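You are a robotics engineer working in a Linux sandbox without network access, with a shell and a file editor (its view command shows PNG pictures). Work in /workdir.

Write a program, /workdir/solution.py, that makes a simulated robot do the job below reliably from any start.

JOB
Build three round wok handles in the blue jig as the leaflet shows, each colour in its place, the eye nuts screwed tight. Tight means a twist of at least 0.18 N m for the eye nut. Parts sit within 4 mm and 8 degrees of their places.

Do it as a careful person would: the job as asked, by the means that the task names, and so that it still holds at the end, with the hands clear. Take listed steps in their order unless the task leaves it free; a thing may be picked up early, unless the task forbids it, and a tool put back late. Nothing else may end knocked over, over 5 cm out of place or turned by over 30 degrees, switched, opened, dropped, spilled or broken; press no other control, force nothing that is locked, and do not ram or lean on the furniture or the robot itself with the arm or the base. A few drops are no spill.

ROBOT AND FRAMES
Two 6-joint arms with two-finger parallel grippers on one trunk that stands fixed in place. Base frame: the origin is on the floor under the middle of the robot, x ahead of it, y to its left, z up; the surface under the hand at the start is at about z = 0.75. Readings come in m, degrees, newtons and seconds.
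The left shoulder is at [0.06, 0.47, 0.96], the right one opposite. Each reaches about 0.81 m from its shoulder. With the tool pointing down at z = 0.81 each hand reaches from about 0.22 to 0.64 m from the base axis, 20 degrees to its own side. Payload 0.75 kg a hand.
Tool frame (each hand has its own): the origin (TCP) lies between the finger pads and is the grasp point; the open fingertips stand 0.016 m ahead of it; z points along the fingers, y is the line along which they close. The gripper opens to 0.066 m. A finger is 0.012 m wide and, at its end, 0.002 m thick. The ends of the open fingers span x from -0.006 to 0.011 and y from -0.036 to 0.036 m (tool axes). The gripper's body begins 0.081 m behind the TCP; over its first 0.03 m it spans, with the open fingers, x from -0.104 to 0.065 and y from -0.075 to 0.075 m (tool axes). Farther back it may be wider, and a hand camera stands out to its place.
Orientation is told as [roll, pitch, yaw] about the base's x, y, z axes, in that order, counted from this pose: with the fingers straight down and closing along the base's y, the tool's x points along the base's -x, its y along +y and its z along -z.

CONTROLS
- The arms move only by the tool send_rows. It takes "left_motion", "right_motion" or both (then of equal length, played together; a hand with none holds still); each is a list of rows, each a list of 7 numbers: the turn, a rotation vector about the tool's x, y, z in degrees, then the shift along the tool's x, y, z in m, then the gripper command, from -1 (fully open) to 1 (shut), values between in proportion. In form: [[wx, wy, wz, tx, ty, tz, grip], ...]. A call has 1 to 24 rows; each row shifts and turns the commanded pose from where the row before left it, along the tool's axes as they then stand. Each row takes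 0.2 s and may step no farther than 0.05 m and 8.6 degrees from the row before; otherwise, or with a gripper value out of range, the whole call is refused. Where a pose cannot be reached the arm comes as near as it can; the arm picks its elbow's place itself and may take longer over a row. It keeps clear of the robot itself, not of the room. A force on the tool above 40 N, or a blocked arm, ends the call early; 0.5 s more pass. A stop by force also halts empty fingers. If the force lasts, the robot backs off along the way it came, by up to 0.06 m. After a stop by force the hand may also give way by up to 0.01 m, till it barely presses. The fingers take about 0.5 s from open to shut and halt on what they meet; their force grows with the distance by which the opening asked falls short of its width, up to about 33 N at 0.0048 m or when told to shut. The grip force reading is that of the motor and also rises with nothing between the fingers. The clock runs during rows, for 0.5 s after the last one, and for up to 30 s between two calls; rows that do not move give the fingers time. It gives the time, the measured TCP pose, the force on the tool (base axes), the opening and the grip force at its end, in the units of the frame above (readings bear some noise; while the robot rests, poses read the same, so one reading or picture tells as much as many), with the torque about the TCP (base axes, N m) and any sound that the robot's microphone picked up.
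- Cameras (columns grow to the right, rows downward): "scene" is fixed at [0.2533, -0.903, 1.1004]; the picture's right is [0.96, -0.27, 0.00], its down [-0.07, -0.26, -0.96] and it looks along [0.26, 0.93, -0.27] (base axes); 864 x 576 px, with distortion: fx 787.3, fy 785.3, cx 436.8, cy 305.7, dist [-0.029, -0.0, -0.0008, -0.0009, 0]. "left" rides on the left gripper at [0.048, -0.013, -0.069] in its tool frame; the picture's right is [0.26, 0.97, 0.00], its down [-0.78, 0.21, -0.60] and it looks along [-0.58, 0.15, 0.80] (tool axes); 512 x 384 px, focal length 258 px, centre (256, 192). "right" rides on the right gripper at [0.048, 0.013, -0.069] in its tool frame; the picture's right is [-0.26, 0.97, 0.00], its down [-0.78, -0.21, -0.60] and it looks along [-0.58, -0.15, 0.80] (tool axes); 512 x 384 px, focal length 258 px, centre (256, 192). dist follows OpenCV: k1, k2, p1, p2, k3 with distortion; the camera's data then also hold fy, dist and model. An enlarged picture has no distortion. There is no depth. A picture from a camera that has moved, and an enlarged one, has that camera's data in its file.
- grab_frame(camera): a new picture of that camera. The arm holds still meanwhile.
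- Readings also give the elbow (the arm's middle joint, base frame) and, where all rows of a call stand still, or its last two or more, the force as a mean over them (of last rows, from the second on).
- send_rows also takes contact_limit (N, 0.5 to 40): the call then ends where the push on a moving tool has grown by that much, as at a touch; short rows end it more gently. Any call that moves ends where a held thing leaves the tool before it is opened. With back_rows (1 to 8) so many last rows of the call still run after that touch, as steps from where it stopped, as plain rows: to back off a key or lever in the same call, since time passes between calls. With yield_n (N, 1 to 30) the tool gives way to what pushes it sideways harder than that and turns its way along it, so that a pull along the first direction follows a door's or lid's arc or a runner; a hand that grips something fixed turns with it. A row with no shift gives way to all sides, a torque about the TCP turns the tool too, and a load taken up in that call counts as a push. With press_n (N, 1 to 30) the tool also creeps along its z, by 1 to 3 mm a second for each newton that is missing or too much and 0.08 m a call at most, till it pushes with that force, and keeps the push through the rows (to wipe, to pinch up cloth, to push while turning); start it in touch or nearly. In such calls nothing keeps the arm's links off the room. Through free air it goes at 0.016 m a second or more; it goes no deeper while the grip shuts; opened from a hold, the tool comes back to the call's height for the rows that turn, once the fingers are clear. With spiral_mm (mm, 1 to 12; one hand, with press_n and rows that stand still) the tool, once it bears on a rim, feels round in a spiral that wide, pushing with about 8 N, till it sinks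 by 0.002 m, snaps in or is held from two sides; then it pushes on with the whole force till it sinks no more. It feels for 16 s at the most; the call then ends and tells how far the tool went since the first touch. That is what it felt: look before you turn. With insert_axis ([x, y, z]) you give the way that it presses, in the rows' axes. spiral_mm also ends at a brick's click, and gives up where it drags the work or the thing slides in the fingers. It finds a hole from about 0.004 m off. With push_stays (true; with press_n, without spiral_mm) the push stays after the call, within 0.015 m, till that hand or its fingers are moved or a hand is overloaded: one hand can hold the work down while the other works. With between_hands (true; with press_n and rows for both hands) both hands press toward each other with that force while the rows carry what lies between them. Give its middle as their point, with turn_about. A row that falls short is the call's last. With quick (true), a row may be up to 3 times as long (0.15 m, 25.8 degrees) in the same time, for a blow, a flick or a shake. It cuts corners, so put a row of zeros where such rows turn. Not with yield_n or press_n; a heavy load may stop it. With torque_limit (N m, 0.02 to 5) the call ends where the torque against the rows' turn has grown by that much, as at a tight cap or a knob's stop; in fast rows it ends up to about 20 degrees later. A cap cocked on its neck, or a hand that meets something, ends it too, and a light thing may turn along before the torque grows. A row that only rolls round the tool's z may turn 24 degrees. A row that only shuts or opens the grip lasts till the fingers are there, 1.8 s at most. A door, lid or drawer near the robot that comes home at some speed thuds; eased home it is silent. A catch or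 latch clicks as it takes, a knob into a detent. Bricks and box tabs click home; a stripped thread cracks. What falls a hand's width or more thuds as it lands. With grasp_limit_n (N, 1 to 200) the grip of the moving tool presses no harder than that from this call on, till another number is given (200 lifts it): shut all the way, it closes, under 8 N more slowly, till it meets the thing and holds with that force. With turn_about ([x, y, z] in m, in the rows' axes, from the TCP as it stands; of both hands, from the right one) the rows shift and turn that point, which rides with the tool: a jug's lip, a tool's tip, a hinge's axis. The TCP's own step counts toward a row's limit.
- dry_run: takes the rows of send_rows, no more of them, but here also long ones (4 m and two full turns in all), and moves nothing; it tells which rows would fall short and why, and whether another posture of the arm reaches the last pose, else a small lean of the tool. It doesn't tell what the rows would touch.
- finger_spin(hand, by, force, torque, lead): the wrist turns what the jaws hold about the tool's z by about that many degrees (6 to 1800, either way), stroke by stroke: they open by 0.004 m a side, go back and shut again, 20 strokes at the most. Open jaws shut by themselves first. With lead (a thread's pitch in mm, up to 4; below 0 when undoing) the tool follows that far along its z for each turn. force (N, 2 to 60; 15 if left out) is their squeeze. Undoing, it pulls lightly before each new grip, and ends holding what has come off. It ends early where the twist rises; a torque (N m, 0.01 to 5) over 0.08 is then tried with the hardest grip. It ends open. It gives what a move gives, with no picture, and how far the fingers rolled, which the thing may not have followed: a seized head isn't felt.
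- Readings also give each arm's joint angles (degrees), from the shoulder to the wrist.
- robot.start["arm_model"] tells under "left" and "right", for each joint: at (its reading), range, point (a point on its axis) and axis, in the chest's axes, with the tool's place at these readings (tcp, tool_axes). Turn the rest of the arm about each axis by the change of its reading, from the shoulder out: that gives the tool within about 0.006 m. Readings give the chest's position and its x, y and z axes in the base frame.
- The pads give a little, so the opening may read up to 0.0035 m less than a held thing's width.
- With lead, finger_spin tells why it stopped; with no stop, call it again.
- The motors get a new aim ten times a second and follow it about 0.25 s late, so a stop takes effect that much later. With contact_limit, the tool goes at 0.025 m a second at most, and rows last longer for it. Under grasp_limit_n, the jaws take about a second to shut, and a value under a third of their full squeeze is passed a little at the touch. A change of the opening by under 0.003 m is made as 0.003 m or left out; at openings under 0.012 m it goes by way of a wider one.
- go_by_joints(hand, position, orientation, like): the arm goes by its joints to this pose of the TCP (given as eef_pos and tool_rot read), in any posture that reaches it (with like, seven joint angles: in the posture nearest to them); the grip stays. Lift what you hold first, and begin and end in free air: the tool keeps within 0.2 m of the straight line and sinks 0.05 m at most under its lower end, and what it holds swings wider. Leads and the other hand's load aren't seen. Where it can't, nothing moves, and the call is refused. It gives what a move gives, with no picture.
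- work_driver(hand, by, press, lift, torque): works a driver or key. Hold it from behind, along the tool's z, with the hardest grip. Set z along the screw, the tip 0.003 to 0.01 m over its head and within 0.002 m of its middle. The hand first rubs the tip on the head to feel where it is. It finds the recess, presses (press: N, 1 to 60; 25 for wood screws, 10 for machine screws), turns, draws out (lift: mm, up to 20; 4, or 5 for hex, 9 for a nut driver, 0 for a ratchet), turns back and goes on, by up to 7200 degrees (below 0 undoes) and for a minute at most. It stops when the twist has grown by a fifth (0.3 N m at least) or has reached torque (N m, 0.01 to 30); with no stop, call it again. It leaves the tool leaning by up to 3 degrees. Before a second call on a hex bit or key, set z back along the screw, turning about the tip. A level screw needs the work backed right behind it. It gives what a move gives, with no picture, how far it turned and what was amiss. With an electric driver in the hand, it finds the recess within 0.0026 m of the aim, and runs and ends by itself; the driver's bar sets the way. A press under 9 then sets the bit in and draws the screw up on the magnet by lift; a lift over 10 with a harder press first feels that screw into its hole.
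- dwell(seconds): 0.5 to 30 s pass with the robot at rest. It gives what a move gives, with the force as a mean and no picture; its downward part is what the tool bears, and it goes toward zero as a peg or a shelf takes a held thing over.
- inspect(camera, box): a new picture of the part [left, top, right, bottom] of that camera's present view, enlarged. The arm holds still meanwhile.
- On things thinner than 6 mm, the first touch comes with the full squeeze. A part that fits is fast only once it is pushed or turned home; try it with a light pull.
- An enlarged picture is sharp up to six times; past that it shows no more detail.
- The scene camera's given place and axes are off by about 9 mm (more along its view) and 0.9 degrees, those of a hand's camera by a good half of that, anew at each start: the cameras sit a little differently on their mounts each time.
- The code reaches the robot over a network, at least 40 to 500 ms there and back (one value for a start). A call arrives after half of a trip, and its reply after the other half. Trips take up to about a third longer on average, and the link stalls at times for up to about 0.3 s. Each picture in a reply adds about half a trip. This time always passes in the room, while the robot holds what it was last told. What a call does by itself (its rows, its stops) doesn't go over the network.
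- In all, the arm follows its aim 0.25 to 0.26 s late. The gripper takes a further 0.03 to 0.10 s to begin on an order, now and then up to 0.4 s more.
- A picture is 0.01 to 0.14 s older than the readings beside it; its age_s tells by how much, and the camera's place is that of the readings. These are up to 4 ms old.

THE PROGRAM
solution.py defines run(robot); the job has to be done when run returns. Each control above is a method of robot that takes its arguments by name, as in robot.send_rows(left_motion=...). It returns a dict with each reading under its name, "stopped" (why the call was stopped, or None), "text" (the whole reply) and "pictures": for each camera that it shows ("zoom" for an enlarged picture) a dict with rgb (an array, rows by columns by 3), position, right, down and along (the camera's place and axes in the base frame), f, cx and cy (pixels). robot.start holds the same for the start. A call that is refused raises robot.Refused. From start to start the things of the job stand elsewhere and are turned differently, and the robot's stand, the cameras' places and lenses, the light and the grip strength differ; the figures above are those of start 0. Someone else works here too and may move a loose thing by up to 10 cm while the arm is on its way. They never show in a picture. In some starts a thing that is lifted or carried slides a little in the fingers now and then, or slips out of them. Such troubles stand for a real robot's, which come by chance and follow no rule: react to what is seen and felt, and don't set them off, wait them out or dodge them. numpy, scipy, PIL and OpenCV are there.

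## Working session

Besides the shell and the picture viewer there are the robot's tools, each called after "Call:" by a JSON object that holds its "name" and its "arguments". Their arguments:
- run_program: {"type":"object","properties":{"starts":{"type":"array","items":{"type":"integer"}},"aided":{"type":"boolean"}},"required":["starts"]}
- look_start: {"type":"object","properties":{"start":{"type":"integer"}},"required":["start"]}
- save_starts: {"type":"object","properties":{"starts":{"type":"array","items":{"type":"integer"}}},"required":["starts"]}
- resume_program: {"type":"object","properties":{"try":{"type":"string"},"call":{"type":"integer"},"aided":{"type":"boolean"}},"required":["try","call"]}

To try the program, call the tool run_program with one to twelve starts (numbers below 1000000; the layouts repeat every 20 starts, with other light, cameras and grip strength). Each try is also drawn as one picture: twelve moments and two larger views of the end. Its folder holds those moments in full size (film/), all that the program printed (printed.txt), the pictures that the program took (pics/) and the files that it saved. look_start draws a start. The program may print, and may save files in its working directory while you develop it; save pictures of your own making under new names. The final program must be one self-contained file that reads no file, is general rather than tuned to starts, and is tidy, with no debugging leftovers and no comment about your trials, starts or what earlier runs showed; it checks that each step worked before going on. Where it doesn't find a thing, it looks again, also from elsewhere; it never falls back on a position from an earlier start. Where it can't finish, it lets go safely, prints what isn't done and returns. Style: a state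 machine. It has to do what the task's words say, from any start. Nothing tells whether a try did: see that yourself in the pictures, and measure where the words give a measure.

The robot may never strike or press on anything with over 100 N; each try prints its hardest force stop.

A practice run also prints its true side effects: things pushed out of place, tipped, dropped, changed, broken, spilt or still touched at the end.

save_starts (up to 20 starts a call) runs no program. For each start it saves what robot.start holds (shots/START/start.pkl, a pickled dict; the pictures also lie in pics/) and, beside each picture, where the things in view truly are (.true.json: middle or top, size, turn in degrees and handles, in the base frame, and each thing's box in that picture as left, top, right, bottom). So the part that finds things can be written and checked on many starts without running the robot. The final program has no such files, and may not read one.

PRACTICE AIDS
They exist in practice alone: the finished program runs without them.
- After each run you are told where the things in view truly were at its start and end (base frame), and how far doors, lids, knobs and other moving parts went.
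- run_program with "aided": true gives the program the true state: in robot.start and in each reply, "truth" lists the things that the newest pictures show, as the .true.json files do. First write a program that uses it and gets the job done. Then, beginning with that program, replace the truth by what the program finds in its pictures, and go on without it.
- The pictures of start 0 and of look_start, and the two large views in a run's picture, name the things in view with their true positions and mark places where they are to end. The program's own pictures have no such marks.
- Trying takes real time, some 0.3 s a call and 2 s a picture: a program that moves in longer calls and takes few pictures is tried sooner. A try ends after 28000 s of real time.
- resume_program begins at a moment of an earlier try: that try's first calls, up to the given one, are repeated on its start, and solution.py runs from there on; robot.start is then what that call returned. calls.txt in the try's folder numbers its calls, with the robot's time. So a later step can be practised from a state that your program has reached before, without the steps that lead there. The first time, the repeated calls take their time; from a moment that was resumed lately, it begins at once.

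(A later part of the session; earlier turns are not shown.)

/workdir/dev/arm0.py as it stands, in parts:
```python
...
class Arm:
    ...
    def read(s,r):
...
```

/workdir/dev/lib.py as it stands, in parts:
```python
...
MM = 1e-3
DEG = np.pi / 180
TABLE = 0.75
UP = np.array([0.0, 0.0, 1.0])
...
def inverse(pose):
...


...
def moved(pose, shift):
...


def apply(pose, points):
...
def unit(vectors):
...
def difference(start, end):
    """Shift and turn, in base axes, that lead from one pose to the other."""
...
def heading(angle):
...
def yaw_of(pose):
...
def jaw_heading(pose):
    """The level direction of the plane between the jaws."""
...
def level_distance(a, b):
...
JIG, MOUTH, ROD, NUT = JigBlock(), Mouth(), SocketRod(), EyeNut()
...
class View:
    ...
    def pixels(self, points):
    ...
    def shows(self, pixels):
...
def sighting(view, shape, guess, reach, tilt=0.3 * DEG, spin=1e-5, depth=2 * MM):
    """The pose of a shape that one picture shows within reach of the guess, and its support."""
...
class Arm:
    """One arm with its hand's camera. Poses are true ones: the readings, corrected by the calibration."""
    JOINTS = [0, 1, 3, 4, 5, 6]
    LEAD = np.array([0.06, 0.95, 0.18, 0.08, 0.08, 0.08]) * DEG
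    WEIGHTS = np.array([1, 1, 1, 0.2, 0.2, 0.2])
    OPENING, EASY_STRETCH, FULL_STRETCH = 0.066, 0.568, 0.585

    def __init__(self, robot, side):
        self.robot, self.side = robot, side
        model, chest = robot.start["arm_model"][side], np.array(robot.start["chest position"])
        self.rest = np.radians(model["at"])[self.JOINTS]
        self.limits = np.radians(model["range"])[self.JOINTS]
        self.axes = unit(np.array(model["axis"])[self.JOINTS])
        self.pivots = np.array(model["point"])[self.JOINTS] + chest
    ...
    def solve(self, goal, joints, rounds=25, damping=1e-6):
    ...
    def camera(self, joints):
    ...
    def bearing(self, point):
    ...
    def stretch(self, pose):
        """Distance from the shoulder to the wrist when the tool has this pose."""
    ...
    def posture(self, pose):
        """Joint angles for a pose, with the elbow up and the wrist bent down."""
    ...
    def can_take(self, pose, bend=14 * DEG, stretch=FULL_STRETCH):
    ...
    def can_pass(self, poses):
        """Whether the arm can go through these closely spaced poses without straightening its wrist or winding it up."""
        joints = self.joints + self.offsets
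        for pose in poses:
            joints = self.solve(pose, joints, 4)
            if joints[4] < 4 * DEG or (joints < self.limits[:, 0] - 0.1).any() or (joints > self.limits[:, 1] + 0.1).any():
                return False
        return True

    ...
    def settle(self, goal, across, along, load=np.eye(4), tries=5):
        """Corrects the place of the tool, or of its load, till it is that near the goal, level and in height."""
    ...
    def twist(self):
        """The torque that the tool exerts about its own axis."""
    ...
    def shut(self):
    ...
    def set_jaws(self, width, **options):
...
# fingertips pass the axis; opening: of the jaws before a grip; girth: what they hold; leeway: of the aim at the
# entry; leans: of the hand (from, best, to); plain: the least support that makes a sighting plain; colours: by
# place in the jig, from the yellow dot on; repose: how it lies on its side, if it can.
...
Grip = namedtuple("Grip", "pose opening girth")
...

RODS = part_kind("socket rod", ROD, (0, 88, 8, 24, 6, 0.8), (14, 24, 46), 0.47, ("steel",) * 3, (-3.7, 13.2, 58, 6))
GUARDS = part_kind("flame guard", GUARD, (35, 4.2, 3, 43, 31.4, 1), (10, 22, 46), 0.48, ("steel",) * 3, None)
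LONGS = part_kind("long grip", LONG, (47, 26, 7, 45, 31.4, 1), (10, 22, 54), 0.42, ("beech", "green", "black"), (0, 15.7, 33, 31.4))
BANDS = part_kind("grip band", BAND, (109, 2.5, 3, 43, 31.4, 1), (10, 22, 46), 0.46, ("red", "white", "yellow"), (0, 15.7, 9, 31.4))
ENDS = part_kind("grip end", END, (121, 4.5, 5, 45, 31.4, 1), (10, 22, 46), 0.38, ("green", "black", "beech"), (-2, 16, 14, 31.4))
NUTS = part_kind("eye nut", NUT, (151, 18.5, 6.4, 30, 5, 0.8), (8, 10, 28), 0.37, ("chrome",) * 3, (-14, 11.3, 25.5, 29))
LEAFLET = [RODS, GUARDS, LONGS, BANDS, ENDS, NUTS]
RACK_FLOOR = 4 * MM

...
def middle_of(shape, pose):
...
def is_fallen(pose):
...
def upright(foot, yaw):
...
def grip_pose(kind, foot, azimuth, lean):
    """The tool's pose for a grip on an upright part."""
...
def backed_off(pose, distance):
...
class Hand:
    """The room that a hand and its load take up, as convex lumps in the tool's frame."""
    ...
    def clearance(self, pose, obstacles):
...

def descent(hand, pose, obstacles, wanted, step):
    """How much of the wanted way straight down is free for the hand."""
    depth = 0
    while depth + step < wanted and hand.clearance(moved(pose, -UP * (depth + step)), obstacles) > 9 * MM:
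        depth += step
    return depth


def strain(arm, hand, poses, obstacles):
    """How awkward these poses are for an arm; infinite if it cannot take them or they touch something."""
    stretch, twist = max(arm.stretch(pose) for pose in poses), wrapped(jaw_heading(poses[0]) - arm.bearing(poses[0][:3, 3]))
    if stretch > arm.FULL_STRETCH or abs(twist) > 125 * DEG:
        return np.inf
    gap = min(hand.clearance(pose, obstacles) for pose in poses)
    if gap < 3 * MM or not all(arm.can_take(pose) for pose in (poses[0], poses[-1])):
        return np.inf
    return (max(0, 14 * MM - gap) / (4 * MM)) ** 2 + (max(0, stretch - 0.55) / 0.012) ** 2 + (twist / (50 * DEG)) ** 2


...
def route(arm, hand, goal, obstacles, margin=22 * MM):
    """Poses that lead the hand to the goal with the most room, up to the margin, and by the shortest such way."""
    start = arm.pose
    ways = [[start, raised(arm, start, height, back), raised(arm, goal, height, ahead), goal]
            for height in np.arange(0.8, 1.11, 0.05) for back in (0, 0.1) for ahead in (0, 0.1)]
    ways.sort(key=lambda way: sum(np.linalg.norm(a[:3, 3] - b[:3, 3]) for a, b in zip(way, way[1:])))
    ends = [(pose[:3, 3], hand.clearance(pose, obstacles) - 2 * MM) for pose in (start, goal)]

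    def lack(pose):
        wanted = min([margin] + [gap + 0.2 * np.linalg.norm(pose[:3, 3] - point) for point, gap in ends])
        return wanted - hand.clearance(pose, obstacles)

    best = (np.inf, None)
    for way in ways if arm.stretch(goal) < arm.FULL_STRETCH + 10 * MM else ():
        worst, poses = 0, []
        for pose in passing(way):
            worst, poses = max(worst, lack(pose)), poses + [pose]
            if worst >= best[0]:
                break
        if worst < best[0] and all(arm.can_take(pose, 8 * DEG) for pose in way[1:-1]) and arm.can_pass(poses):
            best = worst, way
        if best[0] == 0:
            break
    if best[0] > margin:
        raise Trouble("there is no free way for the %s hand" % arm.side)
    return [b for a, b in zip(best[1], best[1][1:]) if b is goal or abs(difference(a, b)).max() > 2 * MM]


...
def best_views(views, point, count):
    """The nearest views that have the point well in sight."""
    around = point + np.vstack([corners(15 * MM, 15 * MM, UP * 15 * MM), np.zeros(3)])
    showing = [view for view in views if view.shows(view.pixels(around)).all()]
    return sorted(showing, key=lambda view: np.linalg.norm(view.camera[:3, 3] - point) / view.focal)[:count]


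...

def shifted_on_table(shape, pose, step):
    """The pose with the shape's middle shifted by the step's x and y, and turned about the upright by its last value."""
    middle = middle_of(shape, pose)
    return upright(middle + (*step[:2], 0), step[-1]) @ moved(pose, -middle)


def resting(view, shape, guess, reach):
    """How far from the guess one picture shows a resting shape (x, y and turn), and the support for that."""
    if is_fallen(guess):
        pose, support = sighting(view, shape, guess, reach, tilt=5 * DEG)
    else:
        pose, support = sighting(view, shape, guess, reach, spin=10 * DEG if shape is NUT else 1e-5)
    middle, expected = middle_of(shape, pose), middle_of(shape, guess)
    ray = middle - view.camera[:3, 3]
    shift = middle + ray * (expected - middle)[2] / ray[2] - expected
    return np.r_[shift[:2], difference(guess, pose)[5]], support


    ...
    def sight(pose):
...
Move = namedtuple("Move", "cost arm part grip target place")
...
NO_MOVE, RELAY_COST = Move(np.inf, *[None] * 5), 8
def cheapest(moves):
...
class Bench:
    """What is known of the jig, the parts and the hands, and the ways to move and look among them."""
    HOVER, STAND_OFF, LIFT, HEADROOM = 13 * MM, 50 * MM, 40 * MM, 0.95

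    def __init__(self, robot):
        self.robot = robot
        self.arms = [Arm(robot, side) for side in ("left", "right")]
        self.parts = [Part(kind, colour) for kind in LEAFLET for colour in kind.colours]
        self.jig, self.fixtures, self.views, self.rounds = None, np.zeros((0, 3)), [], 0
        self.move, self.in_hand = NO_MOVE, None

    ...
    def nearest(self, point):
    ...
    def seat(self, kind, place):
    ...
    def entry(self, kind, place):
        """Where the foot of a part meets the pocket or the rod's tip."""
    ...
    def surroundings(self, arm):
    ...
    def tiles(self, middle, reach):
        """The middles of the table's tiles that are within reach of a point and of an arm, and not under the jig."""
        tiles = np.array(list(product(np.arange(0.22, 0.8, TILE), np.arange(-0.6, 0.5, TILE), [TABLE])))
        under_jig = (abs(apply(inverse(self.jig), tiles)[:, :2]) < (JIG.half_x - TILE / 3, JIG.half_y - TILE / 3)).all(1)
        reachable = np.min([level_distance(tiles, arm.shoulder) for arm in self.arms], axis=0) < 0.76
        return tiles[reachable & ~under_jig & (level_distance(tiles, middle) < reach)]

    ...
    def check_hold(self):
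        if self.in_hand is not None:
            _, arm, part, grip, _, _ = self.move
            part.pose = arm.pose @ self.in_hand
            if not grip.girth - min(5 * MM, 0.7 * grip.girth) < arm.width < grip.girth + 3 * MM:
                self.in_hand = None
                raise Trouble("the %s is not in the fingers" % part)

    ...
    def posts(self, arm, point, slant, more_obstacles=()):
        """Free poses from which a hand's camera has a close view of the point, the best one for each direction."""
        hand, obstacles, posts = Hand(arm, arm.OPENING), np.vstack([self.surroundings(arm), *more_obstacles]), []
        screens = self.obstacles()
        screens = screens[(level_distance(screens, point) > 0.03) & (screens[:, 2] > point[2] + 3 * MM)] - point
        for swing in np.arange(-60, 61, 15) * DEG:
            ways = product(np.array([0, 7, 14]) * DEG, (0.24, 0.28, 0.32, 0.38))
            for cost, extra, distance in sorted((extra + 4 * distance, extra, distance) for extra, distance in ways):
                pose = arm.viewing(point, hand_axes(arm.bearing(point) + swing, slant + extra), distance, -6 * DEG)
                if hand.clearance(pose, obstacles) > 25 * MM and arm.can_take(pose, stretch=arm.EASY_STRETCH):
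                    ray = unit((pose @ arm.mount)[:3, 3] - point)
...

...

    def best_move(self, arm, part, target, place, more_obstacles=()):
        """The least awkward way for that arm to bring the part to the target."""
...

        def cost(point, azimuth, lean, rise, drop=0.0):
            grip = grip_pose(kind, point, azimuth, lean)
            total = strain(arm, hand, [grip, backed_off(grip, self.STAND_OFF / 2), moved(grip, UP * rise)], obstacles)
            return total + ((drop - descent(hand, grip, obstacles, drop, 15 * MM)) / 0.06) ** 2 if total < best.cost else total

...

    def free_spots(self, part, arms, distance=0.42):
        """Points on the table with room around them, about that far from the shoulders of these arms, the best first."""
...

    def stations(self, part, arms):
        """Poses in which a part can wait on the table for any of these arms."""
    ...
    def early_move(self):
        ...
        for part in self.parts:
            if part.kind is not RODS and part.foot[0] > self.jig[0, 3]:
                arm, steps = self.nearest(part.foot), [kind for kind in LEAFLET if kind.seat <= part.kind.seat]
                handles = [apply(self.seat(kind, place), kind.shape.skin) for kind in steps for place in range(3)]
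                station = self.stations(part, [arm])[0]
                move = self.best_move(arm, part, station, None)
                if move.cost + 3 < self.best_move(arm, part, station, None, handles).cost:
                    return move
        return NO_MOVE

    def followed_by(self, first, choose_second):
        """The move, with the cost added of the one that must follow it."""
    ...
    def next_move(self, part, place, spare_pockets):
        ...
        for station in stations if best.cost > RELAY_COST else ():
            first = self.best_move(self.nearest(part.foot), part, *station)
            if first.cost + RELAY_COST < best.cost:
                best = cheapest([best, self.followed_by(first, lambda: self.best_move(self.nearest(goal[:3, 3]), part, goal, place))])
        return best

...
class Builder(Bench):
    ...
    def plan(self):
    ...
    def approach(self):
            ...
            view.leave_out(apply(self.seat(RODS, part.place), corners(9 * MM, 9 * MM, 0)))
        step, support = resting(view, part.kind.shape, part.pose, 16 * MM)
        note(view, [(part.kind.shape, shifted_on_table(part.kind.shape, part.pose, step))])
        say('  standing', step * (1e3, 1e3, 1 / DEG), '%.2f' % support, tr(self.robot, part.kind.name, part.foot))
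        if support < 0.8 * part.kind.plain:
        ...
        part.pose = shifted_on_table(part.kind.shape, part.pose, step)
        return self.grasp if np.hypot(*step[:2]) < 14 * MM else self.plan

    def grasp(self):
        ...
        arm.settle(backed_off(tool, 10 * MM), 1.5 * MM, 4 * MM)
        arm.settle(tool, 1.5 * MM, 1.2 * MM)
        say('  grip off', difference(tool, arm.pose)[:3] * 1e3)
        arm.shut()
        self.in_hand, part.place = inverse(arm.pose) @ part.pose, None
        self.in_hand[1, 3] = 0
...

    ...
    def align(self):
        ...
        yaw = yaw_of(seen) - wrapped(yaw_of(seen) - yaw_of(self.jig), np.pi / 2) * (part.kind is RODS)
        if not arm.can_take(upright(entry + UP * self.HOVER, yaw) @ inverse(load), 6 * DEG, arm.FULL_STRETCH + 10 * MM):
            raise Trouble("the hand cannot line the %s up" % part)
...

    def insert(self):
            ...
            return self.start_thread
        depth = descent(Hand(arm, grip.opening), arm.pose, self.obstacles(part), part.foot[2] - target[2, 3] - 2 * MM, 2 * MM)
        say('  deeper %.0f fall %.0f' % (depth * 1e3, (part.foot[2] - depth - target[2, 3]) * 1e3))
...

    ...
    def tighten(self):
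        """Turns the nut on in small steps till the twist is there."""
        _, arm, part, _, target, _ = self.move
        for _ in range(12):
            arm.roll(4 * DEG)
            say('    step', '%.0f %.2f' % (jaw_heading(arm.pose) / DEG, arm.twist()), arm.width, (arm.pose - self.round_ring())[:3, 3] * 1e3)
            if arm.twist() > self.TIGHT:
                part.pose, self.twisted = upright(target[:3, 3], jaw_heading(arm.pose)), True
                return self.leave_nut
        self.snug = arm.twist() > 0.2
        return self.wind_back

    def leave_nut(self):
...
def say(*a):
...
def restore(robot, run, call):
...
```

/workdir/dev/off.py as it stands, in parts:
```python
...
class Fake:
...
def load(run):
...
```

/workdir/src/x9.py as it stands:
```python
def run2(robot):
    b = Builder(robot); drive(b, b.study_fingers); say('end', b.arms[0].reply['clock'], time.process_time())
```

```bash
cd /workdir && cp -r src src_bak4 && python3 - <<'EOF'
def edit(p,*pairs):
    s=open(p).read()
    for a,b in pairs:
        assert s.count(a)==1,(p,a,s.count(a))
        s=s.replace(a,b)
    open(p,'w').write(s)
edit('src/d_arm.py',
("0.066, 0.568, 0.585","0.066, 0.568, 0.596"),
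('''        joints = self.joints + self.offsets
        for pose in poses:
            joints = self.solve(pose, joints, 4)
            if joints[4] < 4 * DEG or (joints''','''        joints = self.joints + self.offsets
        least_bend = min(4 * DEG, joints[4] - DEG)
        for pose in poses:
            joints = self.solve(pose, joints, 4)
            if joints[4] < least_bend or (joints'''))
edit('src/f_room.py',
('''leans: of the hand (from, best, to); plain''','''leans: of the hand (from, best, to, at need); plain'''),
("(14, 24, 46)","(14, 24, 46, 54)"),
("(35, 4.2, 3, 43, 31.4, 1), (10, 22, 46)","(35, 4.5, 3, 43, 31.4, 1), (10, 22, 46, 54)"),
("(10, 22, 54), 0.42","(10, 22, 54, 66), 0.42"),
("(10, 22, 46), 0.46","(10, 22, 46, 54), 0.46"),
("(10, 22, 46), 0.38","(10, 22, 46, 54), 0.38"),
("(8, 10, 28)","(8, 10, 28, 28)"),
('''def descent(hand, pose, obstacles, wanted, step):
    """How much of the wanted way straight down is free for the hand."""
    depth = 0
    while depth + step < wanted and hand.clearance(moved(pose, -UP * (depth + step)), obstacles) > 9 * MM:
        depth += step
    return depth
''','''def descent(arm, hand, pose, obstacles, wanted, step):
    """How much of the wanted way straight down is free for the hand, and leaves its wrist bent enough to back off."""
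    depth = 0
    while depth + step < wanted and hand.clearance(moved(pose, -UP * (depth + step)), obstacles) > 9 * MM:
        depth += step
    while depth > 0 and not arm.can_take(backed_off(moved(pose, -UP * depth), STAND_OFF), 7 * DEG):
        depth = max(0, depth - 15 * MM)
    return depth
'''),
("RACK_FLOOR = 4 * MM","RACK_FLOOR, STAND_OFF = 4 * MM, 50 * MM"),
('''    return (max(0, 14 * MM - gap) / (4 * MM)) ** 2 + (max(0, stretch - 0.55) / 0.012) ** 2 + (twist / (50 * DEG)) ** 2
''','''    excesses = (14 * MM - gap) / (4 * MM), (stretch - 0.55) / 0.012, (stretch - 0.582) / 0.003, abs(twist) / (50 * DEG)
    return sum(max(0, excess) ** 2 for excess in excesses)
'''),
("arm.FULL_STRETCH + 10 * MM else","arm.FULL_STRETCH + 4 * MM else"))
edit('src/g_find.py',
('''    """The nearest views that have the point well in sight."""
''','''    """The nearest views that have the point well in sight; none if it is only seen from afar."""
    def distance(view):
        return np.linalg.norm(view.camera[:3, 3] - point)

'''),
('''    showing = [view for view in views if view.shows(view.pixels(around)).all()]
    return sorted(showing, key=lambda view: np.linalg.norm(view.camera[:3, 3] - point) / view.focal)[:count]
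''','''    showing = sorted((view for view in views if view.shows(view.pixels(around)).all()), key=distance)
    return showing[:count] if showing and distance(showing[0]) < 0.52 else []
'''),
('''def shifted_on_table(shape, pose, step):
    """The pose with the shape's middle shifted by the step's x and y, and turned about the upright by its last value."""
    middle = middle_of(shape, pose)
    return upright(middle + (*step[:2], 0), step[-1]) @ moved(pose, -middle)
''','''def shifted_on_table(shape, pose, step):
    """The pose with the shape's middle shifted by a step's first three values, and turned about the upright by the last."""
    middle = middle_of(shape, pose)
    return upright(middle + step[:3], step[3]) @ moved(pose, -middle)
'''),
('''def resting(view, shape, guess, reach):
    """How far from the guess one picture shows a resting shape (x, y and turn), and the support for that."""
    if is_fallen(guess):
        pose, support = sighting(view, shape, guess, reach, tilt=5 * DEG)
    else:
        pose, support = sighting(view, shape, guess, reach, spin=10 * DEG if shape is NUT else 1e-5)
    middle, expected = middle_of(shape, pose), middle_of(shape, guess)
    ray = middle - view.camera[:3, 3]
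    shift = middle + ray * (expected - middle)[2] / ray[2] - expected
    return np.r_[shift[:2], difference(guess, pose)[5]], support
''','''def resting(view, shape, guess, reach, by_size=False):
    """The step from the guess to where one picture shows a resting shape, and the support for that.

    Its distance is told by the table's height or, in a close picture, by its size."""
    tilt, spin = (5 * DEG, 1e-5) if is_fallen(guess) else (0.3 * DEG, 10 * DEG if shape is NUT else 1e-5)
    expected, eye = middle_of(shape, guess), view.camera[:3, 3]
    found = [sighting(view, shape, moved(guess, unit(expected - eye) * depth * MM), reach, tilt, spin, (10 if by_size else 2) * MM)
             for depth in ((0, -8, 8, -16, 16) if by_size else (0,))]
    pose, support = max(found, key=lambda entry: entry[1])
    middle, leeway = middle_of(shape, pose), 6 * MM * by_size
    height = np.clip(middle[2], expected[2] - leeway, expected[2] + leeway)
    return np.r_[eye + (middle - eye) * (height - eye[2]) / (middle - eye)[2] - expected, difference(guess, pose)[5]], support
'''))
s=open('src/h_bench.py').read().replace('self.STAND_OFF','STAND_OFF'); open('src/h_bench.py','w').write(s)
s=open('src/i_job.py').read().replace('self.STAND_OFF','STAND_OFF'); open('src/i_job.py','w').write(s)
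s=open('src/h_bench.py').read()
a=s.index("    def best_move("); b=s.index("    def free_spots(")
s=s[:a]+'''    def best_move(self, arm, part, target, place, more_obstacles=(), across=False):
        """The least awkward way for that arm to bring the part to the target. A nut is held by its ring's faces, or across it."""
        kind, best = part.kind, NO_MOVE
        if max(level_distance(arm.shoulder, pose[:3, 3]) for pose in (part.pose, target)) > 0.79:
            return best
        opening, girth = (kind.repose.girth + 14 * MM, kind.repose.girth) if across else (kind.opening, kind.girth)
        hand, obstacles = Hand(arm, opening), np.vstack([self.obstacles(part), *more_obstacles])
        foot = target[:3, 3] if place is None or kind is RODS else self.entry(kind, place) - UP * 12 * MM
        swings = np.arange(-105, 106, 15) * DEG
        azimuths = part.yaw + np.array([0, np.pi]) + across * np.pi / 2 if kind is NUTS else arm.bearing(part.foot) + swings
        keyed = place is not None if kind is RODS else place is None and kind is NUTS

        def cost(point, azimuth, lean, rise, drop=0.0):
            grip = grip_pose(kind, point, azimuth, lean)
            total = strain(arm, hand, [grip, backed_off(grip, STAND_OFF / 2), moved(grip, UP * rise)], obstacles)
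            return total + ((drop - descent(arm, hand, grip, obstacles, drop, 15 * MM)) / 0.06) ** 2 if total < best.cost else total

        for lean in np.arange(kind.leans[0], kind.leans[3] + 1e-6, 4 * DEG):
            least = ((lean - kind.leans[1]) / (12 * DEG)) ** 2 + 10 * (lean > kind.leans[2] + DEG) + 6 * across
            if least > best.cost:
                continue
            if keyed:
                turns = yaw_of(target) - part.yaw + np.arange(0, 2 * np.pi, kind.shape.period)
                endings = [min((cost(foot, azimuth + by, lean, 35 * MM), azimuth + by) for by in turns) for azimuth in azimuths]
            else:
                lasts = arm.bearing(foot) + (swings[8:10] if kind is NUTS else swings[3:-3] if place is not None else swings[1:-1])
                endings = [min((cost(foot, last, lean, 25 * MM, foot[2] - target[2, 3]), last) for last in lasts)] * len(azimuths)
            for azimuth, (ending, last) in zip(azimuths, endings):
                total = least + ending
                total += cost(part.foot, azimuth, lean, self.LIFT) if total < best.cost else 0
                if total < best.cost:
                    grip = Grip(inverse(part.pose) @ grip_pose(kind, part.foot, azimuth, lean), opening, girth)
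                    best = Move(total, arm, part, grip, upright(target[:3, 3], part.yaw + last - azimuth), place)
        return best

'''+s[b:]
open('src/h_bench.py','w').write(s)
edit('src/h_bench.py',
("HOVER, STAND_OFF, LIFT, HEADROOM = 13 * MM, 50 * MM, 40 * MM, 0.95","HOVER, LIFT, HEADROOM = 13 * MM, 40 * MM, 0.95"),
('''            if part.kind is not RODS and part.foot[0] > self.jig[0, 3]:
                arm, steps = self.nearest(part.foot), [kind for kind in LEAFLET if kind.seat <= part.kind.seat]
                handles = [apply(self.seat(kind, place), kind.shape.skin) for kind in steps for place in range(3)]
                station = self.stations(part, [arm])[0]
                move = self.best_move(arm, part, station, None)
                if move.cost + 3 < self.best_move(arm, part, station, None, handles).cost:
                    return move
        return NO_MOVE
''','''            if part.kind is not RODS and part.foot[0] > self.jig[0, 3]:
                steps = [kind for kind in LEAFLET if kind.seat <= part.kind.seat]
                handles = [apply(self.seat(kind, place), kind.shape.skin) for kind in steps for place in range(3)]
                move = self.best_move(self.nearest(part.foot), part, self.stations(part, [self.nearest(part.foot)])[0], None)
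                if move.cost > RELAY_COST:
                    move = cheapest([move] + [self.best_move(arm, part, self.stations(part, self.arms)[0], None) for arm in self.arms])
                if move.cost < np.inf and move.cost + 3 < self.best_move(move.arm, part, move.target, None, handles).cost:
                    return move
        return NO_MOVE
'''),
('''            first = self.best_move(self.nearest(part.foot), part, *station)
            if first.cost''','''            first = self.best_move(self.nearest(part.foot), part, *station)
            if first.cost > 2 * RELAY_COST:
                first = cheapest(self.best_move(arm, part, *station, across=across) for arm in self.arms for across in {False, part.kind is NUTS})
            if first.cost'''),
("self.arms], axis=0) < 0.76","self.arms], axis=0) < 0.79"))
edit('src/i_job.py',
("step, support = resting(view, part.kind.shape, part.pose, 16 * MM)","step, support = resting(view, part.kind.shape, part.pose, 16 * MM, by_size=part.kind not in (RODS, NUTS))".replace("part.kind not in (RODS, NUTS)","part.kind.shape not in (ROD, NUT)")),
("step * (1e3, 1e3, 1 / DEG)","step * (1e3, 1e3, 1e3, 1 / DEG)"),
('''        return self.grasp if np.hypot(*step[:2]) < 14 * MM else self.plan
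''','''        as_planned = np.hypot(*step[:2]) < 14 * MM and arm.stretch(part.pose @ grip.pose) < arm.FULL_STRETCH + 3 * MM
        return self.grasp if as_planned else self.plan
'''),
('''        _, arm, part, grip, _, _ = self.move
        tool = part.pose @ grip.pose
''','''        """Shuts the jaws on the part, a little higher each time they meet something wider than its girth, and lifts it."""
        _, arm, part, grip, _, _ = self.move
        tool = part.pose @ grip.pose
'''),
('''        arm.settle(tool, 1.5 * MM, 1.2 * MM)
        say('  grip off', difference(tool, arm.pose)[:3] * 1e3)
        arm.shut()
''','''        for rise in (0, 2 * MM, 4 * MM):
            arm.set_jaws(grip.opening)
            arm.settle(moved(tool, UP * rise), 1.5 * MM, 1.2 * MM)
            arm.shut()
            say('  grip off', difference(tool, arm.pose)[:3] * 1e3, arm.width)
            if arm.width < grip.girth + 3 * MM:
                break
'''),
("6 * DEG, arm.FULL_STRETCH + 10 * MM)","6 * DEG)"),
("descent(Hand(arm, grip.opening)","descent(arm, Hand(arm, grip.opening)"),
('''        """Turns the nut on in small steps till the twist is there."""
        _, arm, part, _, target, _ = self.move
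        for _ in range(12):
''','''        """Turns the nut on in small steps till the twist is there. It counts only while the grip is still true to the ring."""
        _, arm, part, _, target, _ = self.move
        for step in range(12):
'''),
('''            if arm.twist() > self.TIGHT:
                part.pose, self.twisted = upright(target[:3, 3], jaw_heading(arm.pose)), True
                return self.leave_nut
        self.snug = arm.twist() > 0.2
        return self.wind_back
''','''            if arm.twist() > self.TIGHT:
                break
        part.pose = upright(target[:3, 3], jaw_heading(arm.pose))
        self.snug, self.twisted = arm.twist() > 0.2, step < 4
        return self.leave_nut if self.twisted else self.wind_back
'''))
EOF
./build.sh x9.py && cd dev && cat > t43.py <<'EOF'
from off import *
import lib; lib.say=lambda *a:None
def st(run,k):
    d=glob.glob(f'/workdir/runs/{run}*')[0]; D=pickle.load(open(d+'/log.pkl','rb')); return restore(Fake(D['start']),run,k)[0]
def show(m): 
    if m.arm is None: return 'none'
    tool=m.part.pose@m.grip.pose; return '%s %s>%s %s l%.0f az%.0f s%.3f g%.0f c%.0f'%(m.arm.side,m.part,m.place,m.target[:2,3],np.arccos(-tool[2,2])/DEG,jaw_heading(tool)/DEG,m.arm.stretch(tool),m.grip.girth*1e3,m.cost)
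def rest(b,n):
    for k in range(n):
        t=time.time()
        try:
            if b.plan()==b.clear_hands: break
        except Trouble as e: print(e); break
        m=b.move; print(show(m),'%.0fs'%(time.time()-t)); m.part.pose,m.part.place=m.target,m.place
if __name__=='__main__':
    b=st('026_start40',442); m=b.move; print(len(route(m.arm,b.hand(m.arm),backed_off(m.part.pose@m.grip.pose,.05),b.surroundings(m.arm))))
    rest(st('026_start50',112),3); print(); rest(st('026_start50',529),3); print(); rest(st('026_start51',852),4)
EOF
python3 t43.py
```

```text
3
left steel socket rod>1 [ 0.49 -0.03] l38 az-34 s0.476 g6 c10 17s
right steel socket rod>2 [ 0.49 -0.12] l26 az45 s0.534 g6 c0 5s
left steel socket rod>1 [ 0.49 -0.03] l38 az-39 s0.497 g6 c1 1s

the beech grip end is out of both hands' reach

right chrome eye nut>None [0.35 0.  ] l24 az2 s0.465 g29 c20 4s
left chrome eye nut>0 [0.5  0.06] l24 az-90 s0.485 g5 c2 0s
```

```bash
cd /workdir/dev && cat > t44.py <<'EOF'
from t43 import *
b=st('026_start50',112); p=[p for p in b.parts if str(p)=='beech grip end'][0]; print(p.foot,b.jig[:3,3])
for arm in b.arms:
    hand=Hand(arm,.045); ob=b.obstacles(p); print(arm.side,level_distance(arm.shoulder,p.foot))
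    for lean in (42,46,50,54,58):
        print(lean,end=': ')
        for sw in (-30,-15,0,15,30):
            g=grip_pose(ENDS,p.foot,arm.bearing(p.foot)+sw*DEG,lean*DEG); print('s%.3f gap%.0f'%(arm.stretch(g),1e3*min(hand.clearance(x,ob) for x in (g,backed_off(g,.025),moved(g,UP*.04)))),end=' | ')
        print()
EOF
python3 t44.py
```

```text
[ 0.63 -0.    0.75] [ 0.49 -0.03  0.75]
left 0.7406198162524105
42: s0.626 gap11 | s0.609 gap16 | s0.603 gap7 | s0.609 gap3 | s0.626 gap4 | 
46: s0.618 gap11 | s0.600 gap12 | s0.594 gap4 | s0.600 gap-1 | s0.618 gap-2 | 
50: s0.611 gap10 | s0.591 gap8 | s0.585 gap-1 | s0.591 gap-6 | s0.611 gap-7 | 
54: s0.605 gap3 | s0.584 gap3 | s0.577 gap-4 | s0.584 gap-11 | s0.605 gap-13 | 
58: s0.600 gap-3 | s0.578 gap-3 | s0.570 gap-11 | s0.578 gap-11 | s0.600 gap-14 | 
right 0.7387130886983597
42: s0.624 gap4 | s0.607 gap3 | s0.602 gap9 | s0.607 gap16 | s0.624 gap15 | 
46: s0.616 gap-2 | s0.598 gap0 | s0.592 gap3 | s0.598 gap12 | s0.616 gap16 | 
50: s0.609 gap-7 | s0.589 gap-6 | s0.583 gap1 | s0.589 gap10 | s0.609 gap10 | 
54: s0.603 gap-13 | s0.582 gap-10 | s0.575 gap-5 | s0.582 gap3 | s0.603 gap3 | 
58: s0.598 gap-15 | s0.576 gap-11 | s0.568 gap-10 | s0.576 gap-3 | s0.598 gap-3 | 
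```

```bash
cd /workdir/dev && cat > t45.py <<'EOF'
from t43 import *
b=st('026_start50',112); p=[p for p in b.parts if str(p)=='beech grip end'][0]; arm=b.arms[1]; hand=Hand(arm,.045); ob=b.obstacles(p)
for spot in [b.stations(p,b.arms)[0][:3,3]]+[b.free_spots(p,[arm],d)[0] for d in (.42,.55,.65)]:
    print(spot,'%.2f'%level_distance(spot,arm.shoulder))
    for sw in range(-90,91,30):
        g=grip_pose(ENDS,spot,arm.bearing(spot)+sw*DEG,50*DEG); print('  ',sw,'s%.3f gap%.0f'%(arm.stretch(g),1e3*hand.clearance(g,ob)),(arm.posture(g)/DEG).round()[3:],end='')
    print()
EOF
python3 t45.py
```

```text
[0.31 0.   0.75] 0.53
   -90 s0.559 gap10 [-48.  83. 122.]   -60 s0.477 gap10 [-66.  54. 123.]   -30 s0.407 gap10 [-104.   32.  136.]   0 s0.378 gap10 [ -0. -21.  -0.]   30 s0.407 gap10 [ 104.   32. -136.]   60 s0.477 gap10 [  66.   54. -123.]   90 s0.559 gap10 [  48.   83. -123.]
[ 0.31 -0.08  0.75] 0.46
   -90 s0.494 gap10 [-49.  75. 134.]   -60 s0.412 gap10 [-72.  52. 136.]   -30 s0.340 gap10 [-116.   36.  152.]   0 s0.310 gap10 [ -0. -31.  -0.]   30 s0.340 gap-2 [ 116.   36. -152.]   60 s0.412 gap-1 [  72.   52. -136.]   90 s0.494 gap-12 [  49.   75. -134.]
[0.31 0.02 0.75] 0.55
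   -90 s0.576 gap10 [-48.  86. 119.]   -60 s0.494 gap10 [-65.  55. 120.]   -30 s0.424 gap10 [-101.   31.  131.]   0 s0.396 gap10 [ -0. -19.  -0.]   30 s0.424 gap10 [ 101.   31. -132.]   60 s0.494 gap10 [  65.   55. -120.]   90 s0.576 gap10 [  48.   86. -119.]
[0.39 0.06 0.75] 0.62
   -90 s0.647 gap1 [-46.  96. 105.]   -60 s0.565 gap10 [-57.  61. 103.]   -30 s0.497 gap10 [-81.  29. 107.]   0 s0.469 gap10 [-0. -7. -0.]   30 s0.497 gap10 [  81.   29. -107.]   60 s0.565 gap1 [  57.   61. -103.]   90 s0.647 gap-8 [  46.   96. -105.]
```

```bash
cd /workdir/dev && cat > t45.py <<'EOF'
from t43 import *
b=st('026_start50',112); p=[p for p in b.parts if str(p)=='beech grip end'][0]; arm=b.arms[1]; hand=Hand(arm,.045); ob=b.obstacles(p)
g=grip_pose(ENDS,p.foot,arm.bearing(p.foot)+15*DEG,50*DEG)
for x in (g,backed_off(g,.05),moved(g,UP*.04)): print(arm.posture(x)/DEG,arm.can_take(x))
print(strain(arm,hand,[g,backed_off(g,.025),moved(g,UP*.04)],ob))
m=b.best_move(arm,p,b.stations(p,b.arms)[0],None); print(show(m)); print([(str(q),q.place) for q in b.parts if q.place is not None])
handles = [apply(b.seat(kind, place), kind.shape.skin) for kind in LEAFLET[:5] for place in range(3)]
print(show(b.best_move(arm,p,b.stations(p,b.arms)[0],None,handles)))
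EOF
python3 t45.py
```

```text
[ 35.34  71.53  37.77  34.13  26.41 -43.81] False
[ 34.04  57.46  60.26  48.45  20.81 -59.97] True
[ 35.34  66.56  39.95  31.25  28.75 -40.57] False
inf
none
[]
none
```

```bash
cd /workdir/dev && cat > t45.py <<'EOF'
from t43 import *
b=st('026_start50',112); arm=b.arms[1]; hand=Hand(arm,.045)
for kind,tips in ((ENDS,4.5),(ENDS,12),(LONGS,26),(LONGS,40)):
  k=kind._replace(tips=tips*MM)
  for lim in (64.3,68.5):
    print(kind.name,tips,lim,end=': ')
    for lean in (30,38,46,50,54,58,62,66):
        for d in np.arange(.8,.5,-.002):
            g=grip_pose(k,np.r_[(arm.shoulder+heading(.6)*d)[:2],TABLE],.6,lean*DEG)
            if arm.stretch(g)<.596 and arm.posture(g)[1]<lim*DEG: break
        print('l%d %.3f s%.3f g%.0f'%(lean,d,arm.stretch(g),1e3*hand.clearance(g,np.zeros((1,3)))),end=' | ')
    print()
EOF
python3 t45.py
```

```text
grip end 4.5 64.3: l30 0.684 s0.582 g43 | l38 0.702 s0.576 g30 | l46 0.716 s0.569 g17 | l50 0.722 s0.566 g10 | l54 0.724 s0.560 g3 | l58 0.726 s0.556 g-3 | l62 0.724 s0.548 g-10 | l66 0.720 s0.540 g-17 | 
grip end 4.5 68.5: l30 0.694 s0.592 g43 | l38 0.714 s0.588 g30 | l46 0.730 s0.583 g17 | l50 0.736 s0.580 g10 | l54 0.740 s0.576 g3 | l58 0.742 s0.571 g-3 | l62 0.744 s0.568 g-10 | l66 0.742 s0.562 g-17 | 
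grip end 12 64.3: l30 0.686 s0.584 g50 | l38 0.706 s0.579 g38 | l46 0.720 s0.572 g24 | l50 0.724 s0.567 g18 | l54 0.728 s0.563 g11 | l58 0.730 s0.558 g4 | l62 0.730 s0.553 g-2 | l66 0.726 s0.545 g-9 | 
grip end 12 68.5: l30 0.696 s0.594 g50 | l38 0.716 s0.589 g38 | l46 0.732 s0.584 g24 | l50 0.740 s0.583 g18 | l54 0.744 s0.579 g11 | l58 0.746 s0.574 g4 | l62 0.748 s0.571 g-2 | l66 0.746 s0.564 g-9 | 
long grip 26 64.3: l30 0.688 s0.587 g64 | l38 0.708 s0.582 g52 | l46 0.724 s0.577 g38 | l50 0.730 s0.574 g32 | l54 0.734 s0.569 g25 | l58 0.736 s0.564 g18 | l62 0.736 s0.558 g12 | l66 0.734 s0.552 g5 | 
long grip 26 68.5: l30 0.696 s0.595 g64 | l38 0.718 s0.592 g52 | l46 0.736 s0.589 g38 | l50 0.742 s0.586 g32 | l54 0.748 s0.583 g25 | l58 0.752 s0.580 g18 | l62 0.752 s0.574 g12 | l66 0.752 s0.570 g5 | 
long grip 40 64.3: l30 0.692 s0.591 g78 | l38 0.712 s0.586 g66 | l46 0.728 s0.580 g52 | l50 0.734 s0.577 g46 | l54 0.740 s0.574 g39 | l58 0.742 s0.569 g32 | l62 0.744 s0.565 g26 | l66 0.744 s0.560 g19 | 
long grip 40 68.5: l30 0.696 s0.595 g78 | l38 0.720 s0.594 g66 | l46 0.740 s0.592 g52 | l50 0.746 s0.589 g46 | l54 0.752 s0.586 g39 | l58 0.756 s0.583 g32 | l62 0.760 s0.581 g26 | l66 0.760 s0.576 g19 | 
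```

```bash
cd /workdir && grep -h -A8 "is not where it was" runs/02[2-6]*/out.txt | grep -c found; for f in runs/02[2-6]*/out.txt; do python3 - $f <<'EOF'
import sys,re
L=open(sys.argv[1]).read().split('\n'); seen=set()
for i,l in enumerate(L):
    if 'not where it was' in l:
        ap=[x for x in L[max(0,i-4):i] if '] approach' in x]; fo=[x for x in L[i:i+12] if 'found' in x]
        if ap and fo:
            a=re.search(r'approach (\w+) (.*) to .*cost \S+ (\[.*\])',ap[-1]); key=a[2]
            if key in seen: continue
            seen.add(key); print(sys.argv[1][5:16],ap[-1][:6],a[1],a[2],a[3],'->',re.search(r'\[[^\[]*\]',fo[0][8:])[0])
EOF
done
```

```text
23
022_start0/ [621]  left steel flame guard [0.53 0.19 0.75] -> [0.56 0.28 0.75]
022_start9/ [633]  left white grip band [0.42 0.25 0.75] -> [0.36 0.3  0.75]
024_start16 [405]  left yellow grip band [0.5  0.15 0.75] -> [0.57 0.14 0.75]
024_start17 [455]  left red grip band [0.44 0.14 0.75] -> [0.43 0.08 0.75]
024_start17 [828]  left chrome eye nut [ 0.3  -0.02  0.75] -> [ 0.31 -0.    0.75]
024_start19 [224]  left steel flame guard [0.55 0.23 0.75] -> [0.56 0.25 0.75]
024_start21 [338]  left steel flame guard [0.53 0.23 0.75] -> [0.48 0.16 0.75]
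025_start22 [843]  left chrome eye nut [ 0.3  -0.02  0.75] -> [0.32 0.01 0.75]
026_start43 [156]  left steel socket rod [0.38 0.5  0.75] -> [624.44 225.89 784.  ]
026_start44 [831]  left chrome eye nut [0.38 0.46 0.75] -> [ 474.05 -244.18  770.  ]
026_start45 [162]  left steel socket rod [0.39 0.42 0.75] -> [620.52 221.9  784.  ]
026_start47 [771]  left chrome eye nut [0.38 0.46 0.75] -> [ 345.27 -296.41  770.  ]
026_start49 [439]  left red grip band [0.38 0.05 0.75] -> [356.41  98.25 756.  ]
026_start50 [93] a right beech grip end [ 0.58 -0.08  0.75] -> [631.04  -1.5  765.  ]
026_start51 [220]  left steel socket rod [0.37 0.49 0.75] -> [622.03 170.44 784.  ]
```

```bash
cd /workdir && ls && ls src && wc -l src/* && cat build.sh final.sh
```

```text
build.sh
dev
final.sh
last.sh
mont.py
pics
runs
shots
solution.py
src
src_bak1
src_bak2
src_bak3
src_bak4
start0
v
a_geo.py
b_shapes.py
c_view.py
d_arm.py
dbg.py
e_calib.py
f_room.py
g_find.py
h_bench.py
i_job.py
x1.py
x10.py
x11.py
x12.py
x2.py
x3.py
x4.py
x5.py
x6.py
x7.py
x8.py
x9.py
xl.py
   111 src/a_geo.py
   170 src/b_shapes.py
   173 src/c_view.py
   216 src/d_arm.py
    43 src/dbg.py
    95 src/e_calib.py
   171 src/f_room.py
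   163 src/g_find.py
   284 src/h_bench.py
   506 src/i_job.py
    46 src/x1.py
     7 src/x10.py
    14 src/x11.py
     9 src/x12.py
    32 src/x2.py
    19 src/x3.py
    24 src/x4.py
    16 src/x5.py
     5 src/x6.py
    16 src/x7.py
    16 src/x8.py
     2 src/x9.py
    58 src/xl.py
  2196 total
#!/bin/bash
# usage: build.sh experiment.py
cd /workdir; cat src/[a-j]_*.py src/dbg.py ${1:+src/xl.py src/$1} > solution.py; cat src/[a-j]_*.py src/dbg.py src/xl.py > dev/lib.py; python3 -c "import solution"
#!/bin/bash
cd /workdir; cat src/[a-j]_*.py | grep -vE '^\s*(say|note)\(' > solution.py; python3 -c "import solution"; grep -nE '\b(say|note|tr)\(' solution.py | grep -v 'self.note\|def note'; wc solution.py
```

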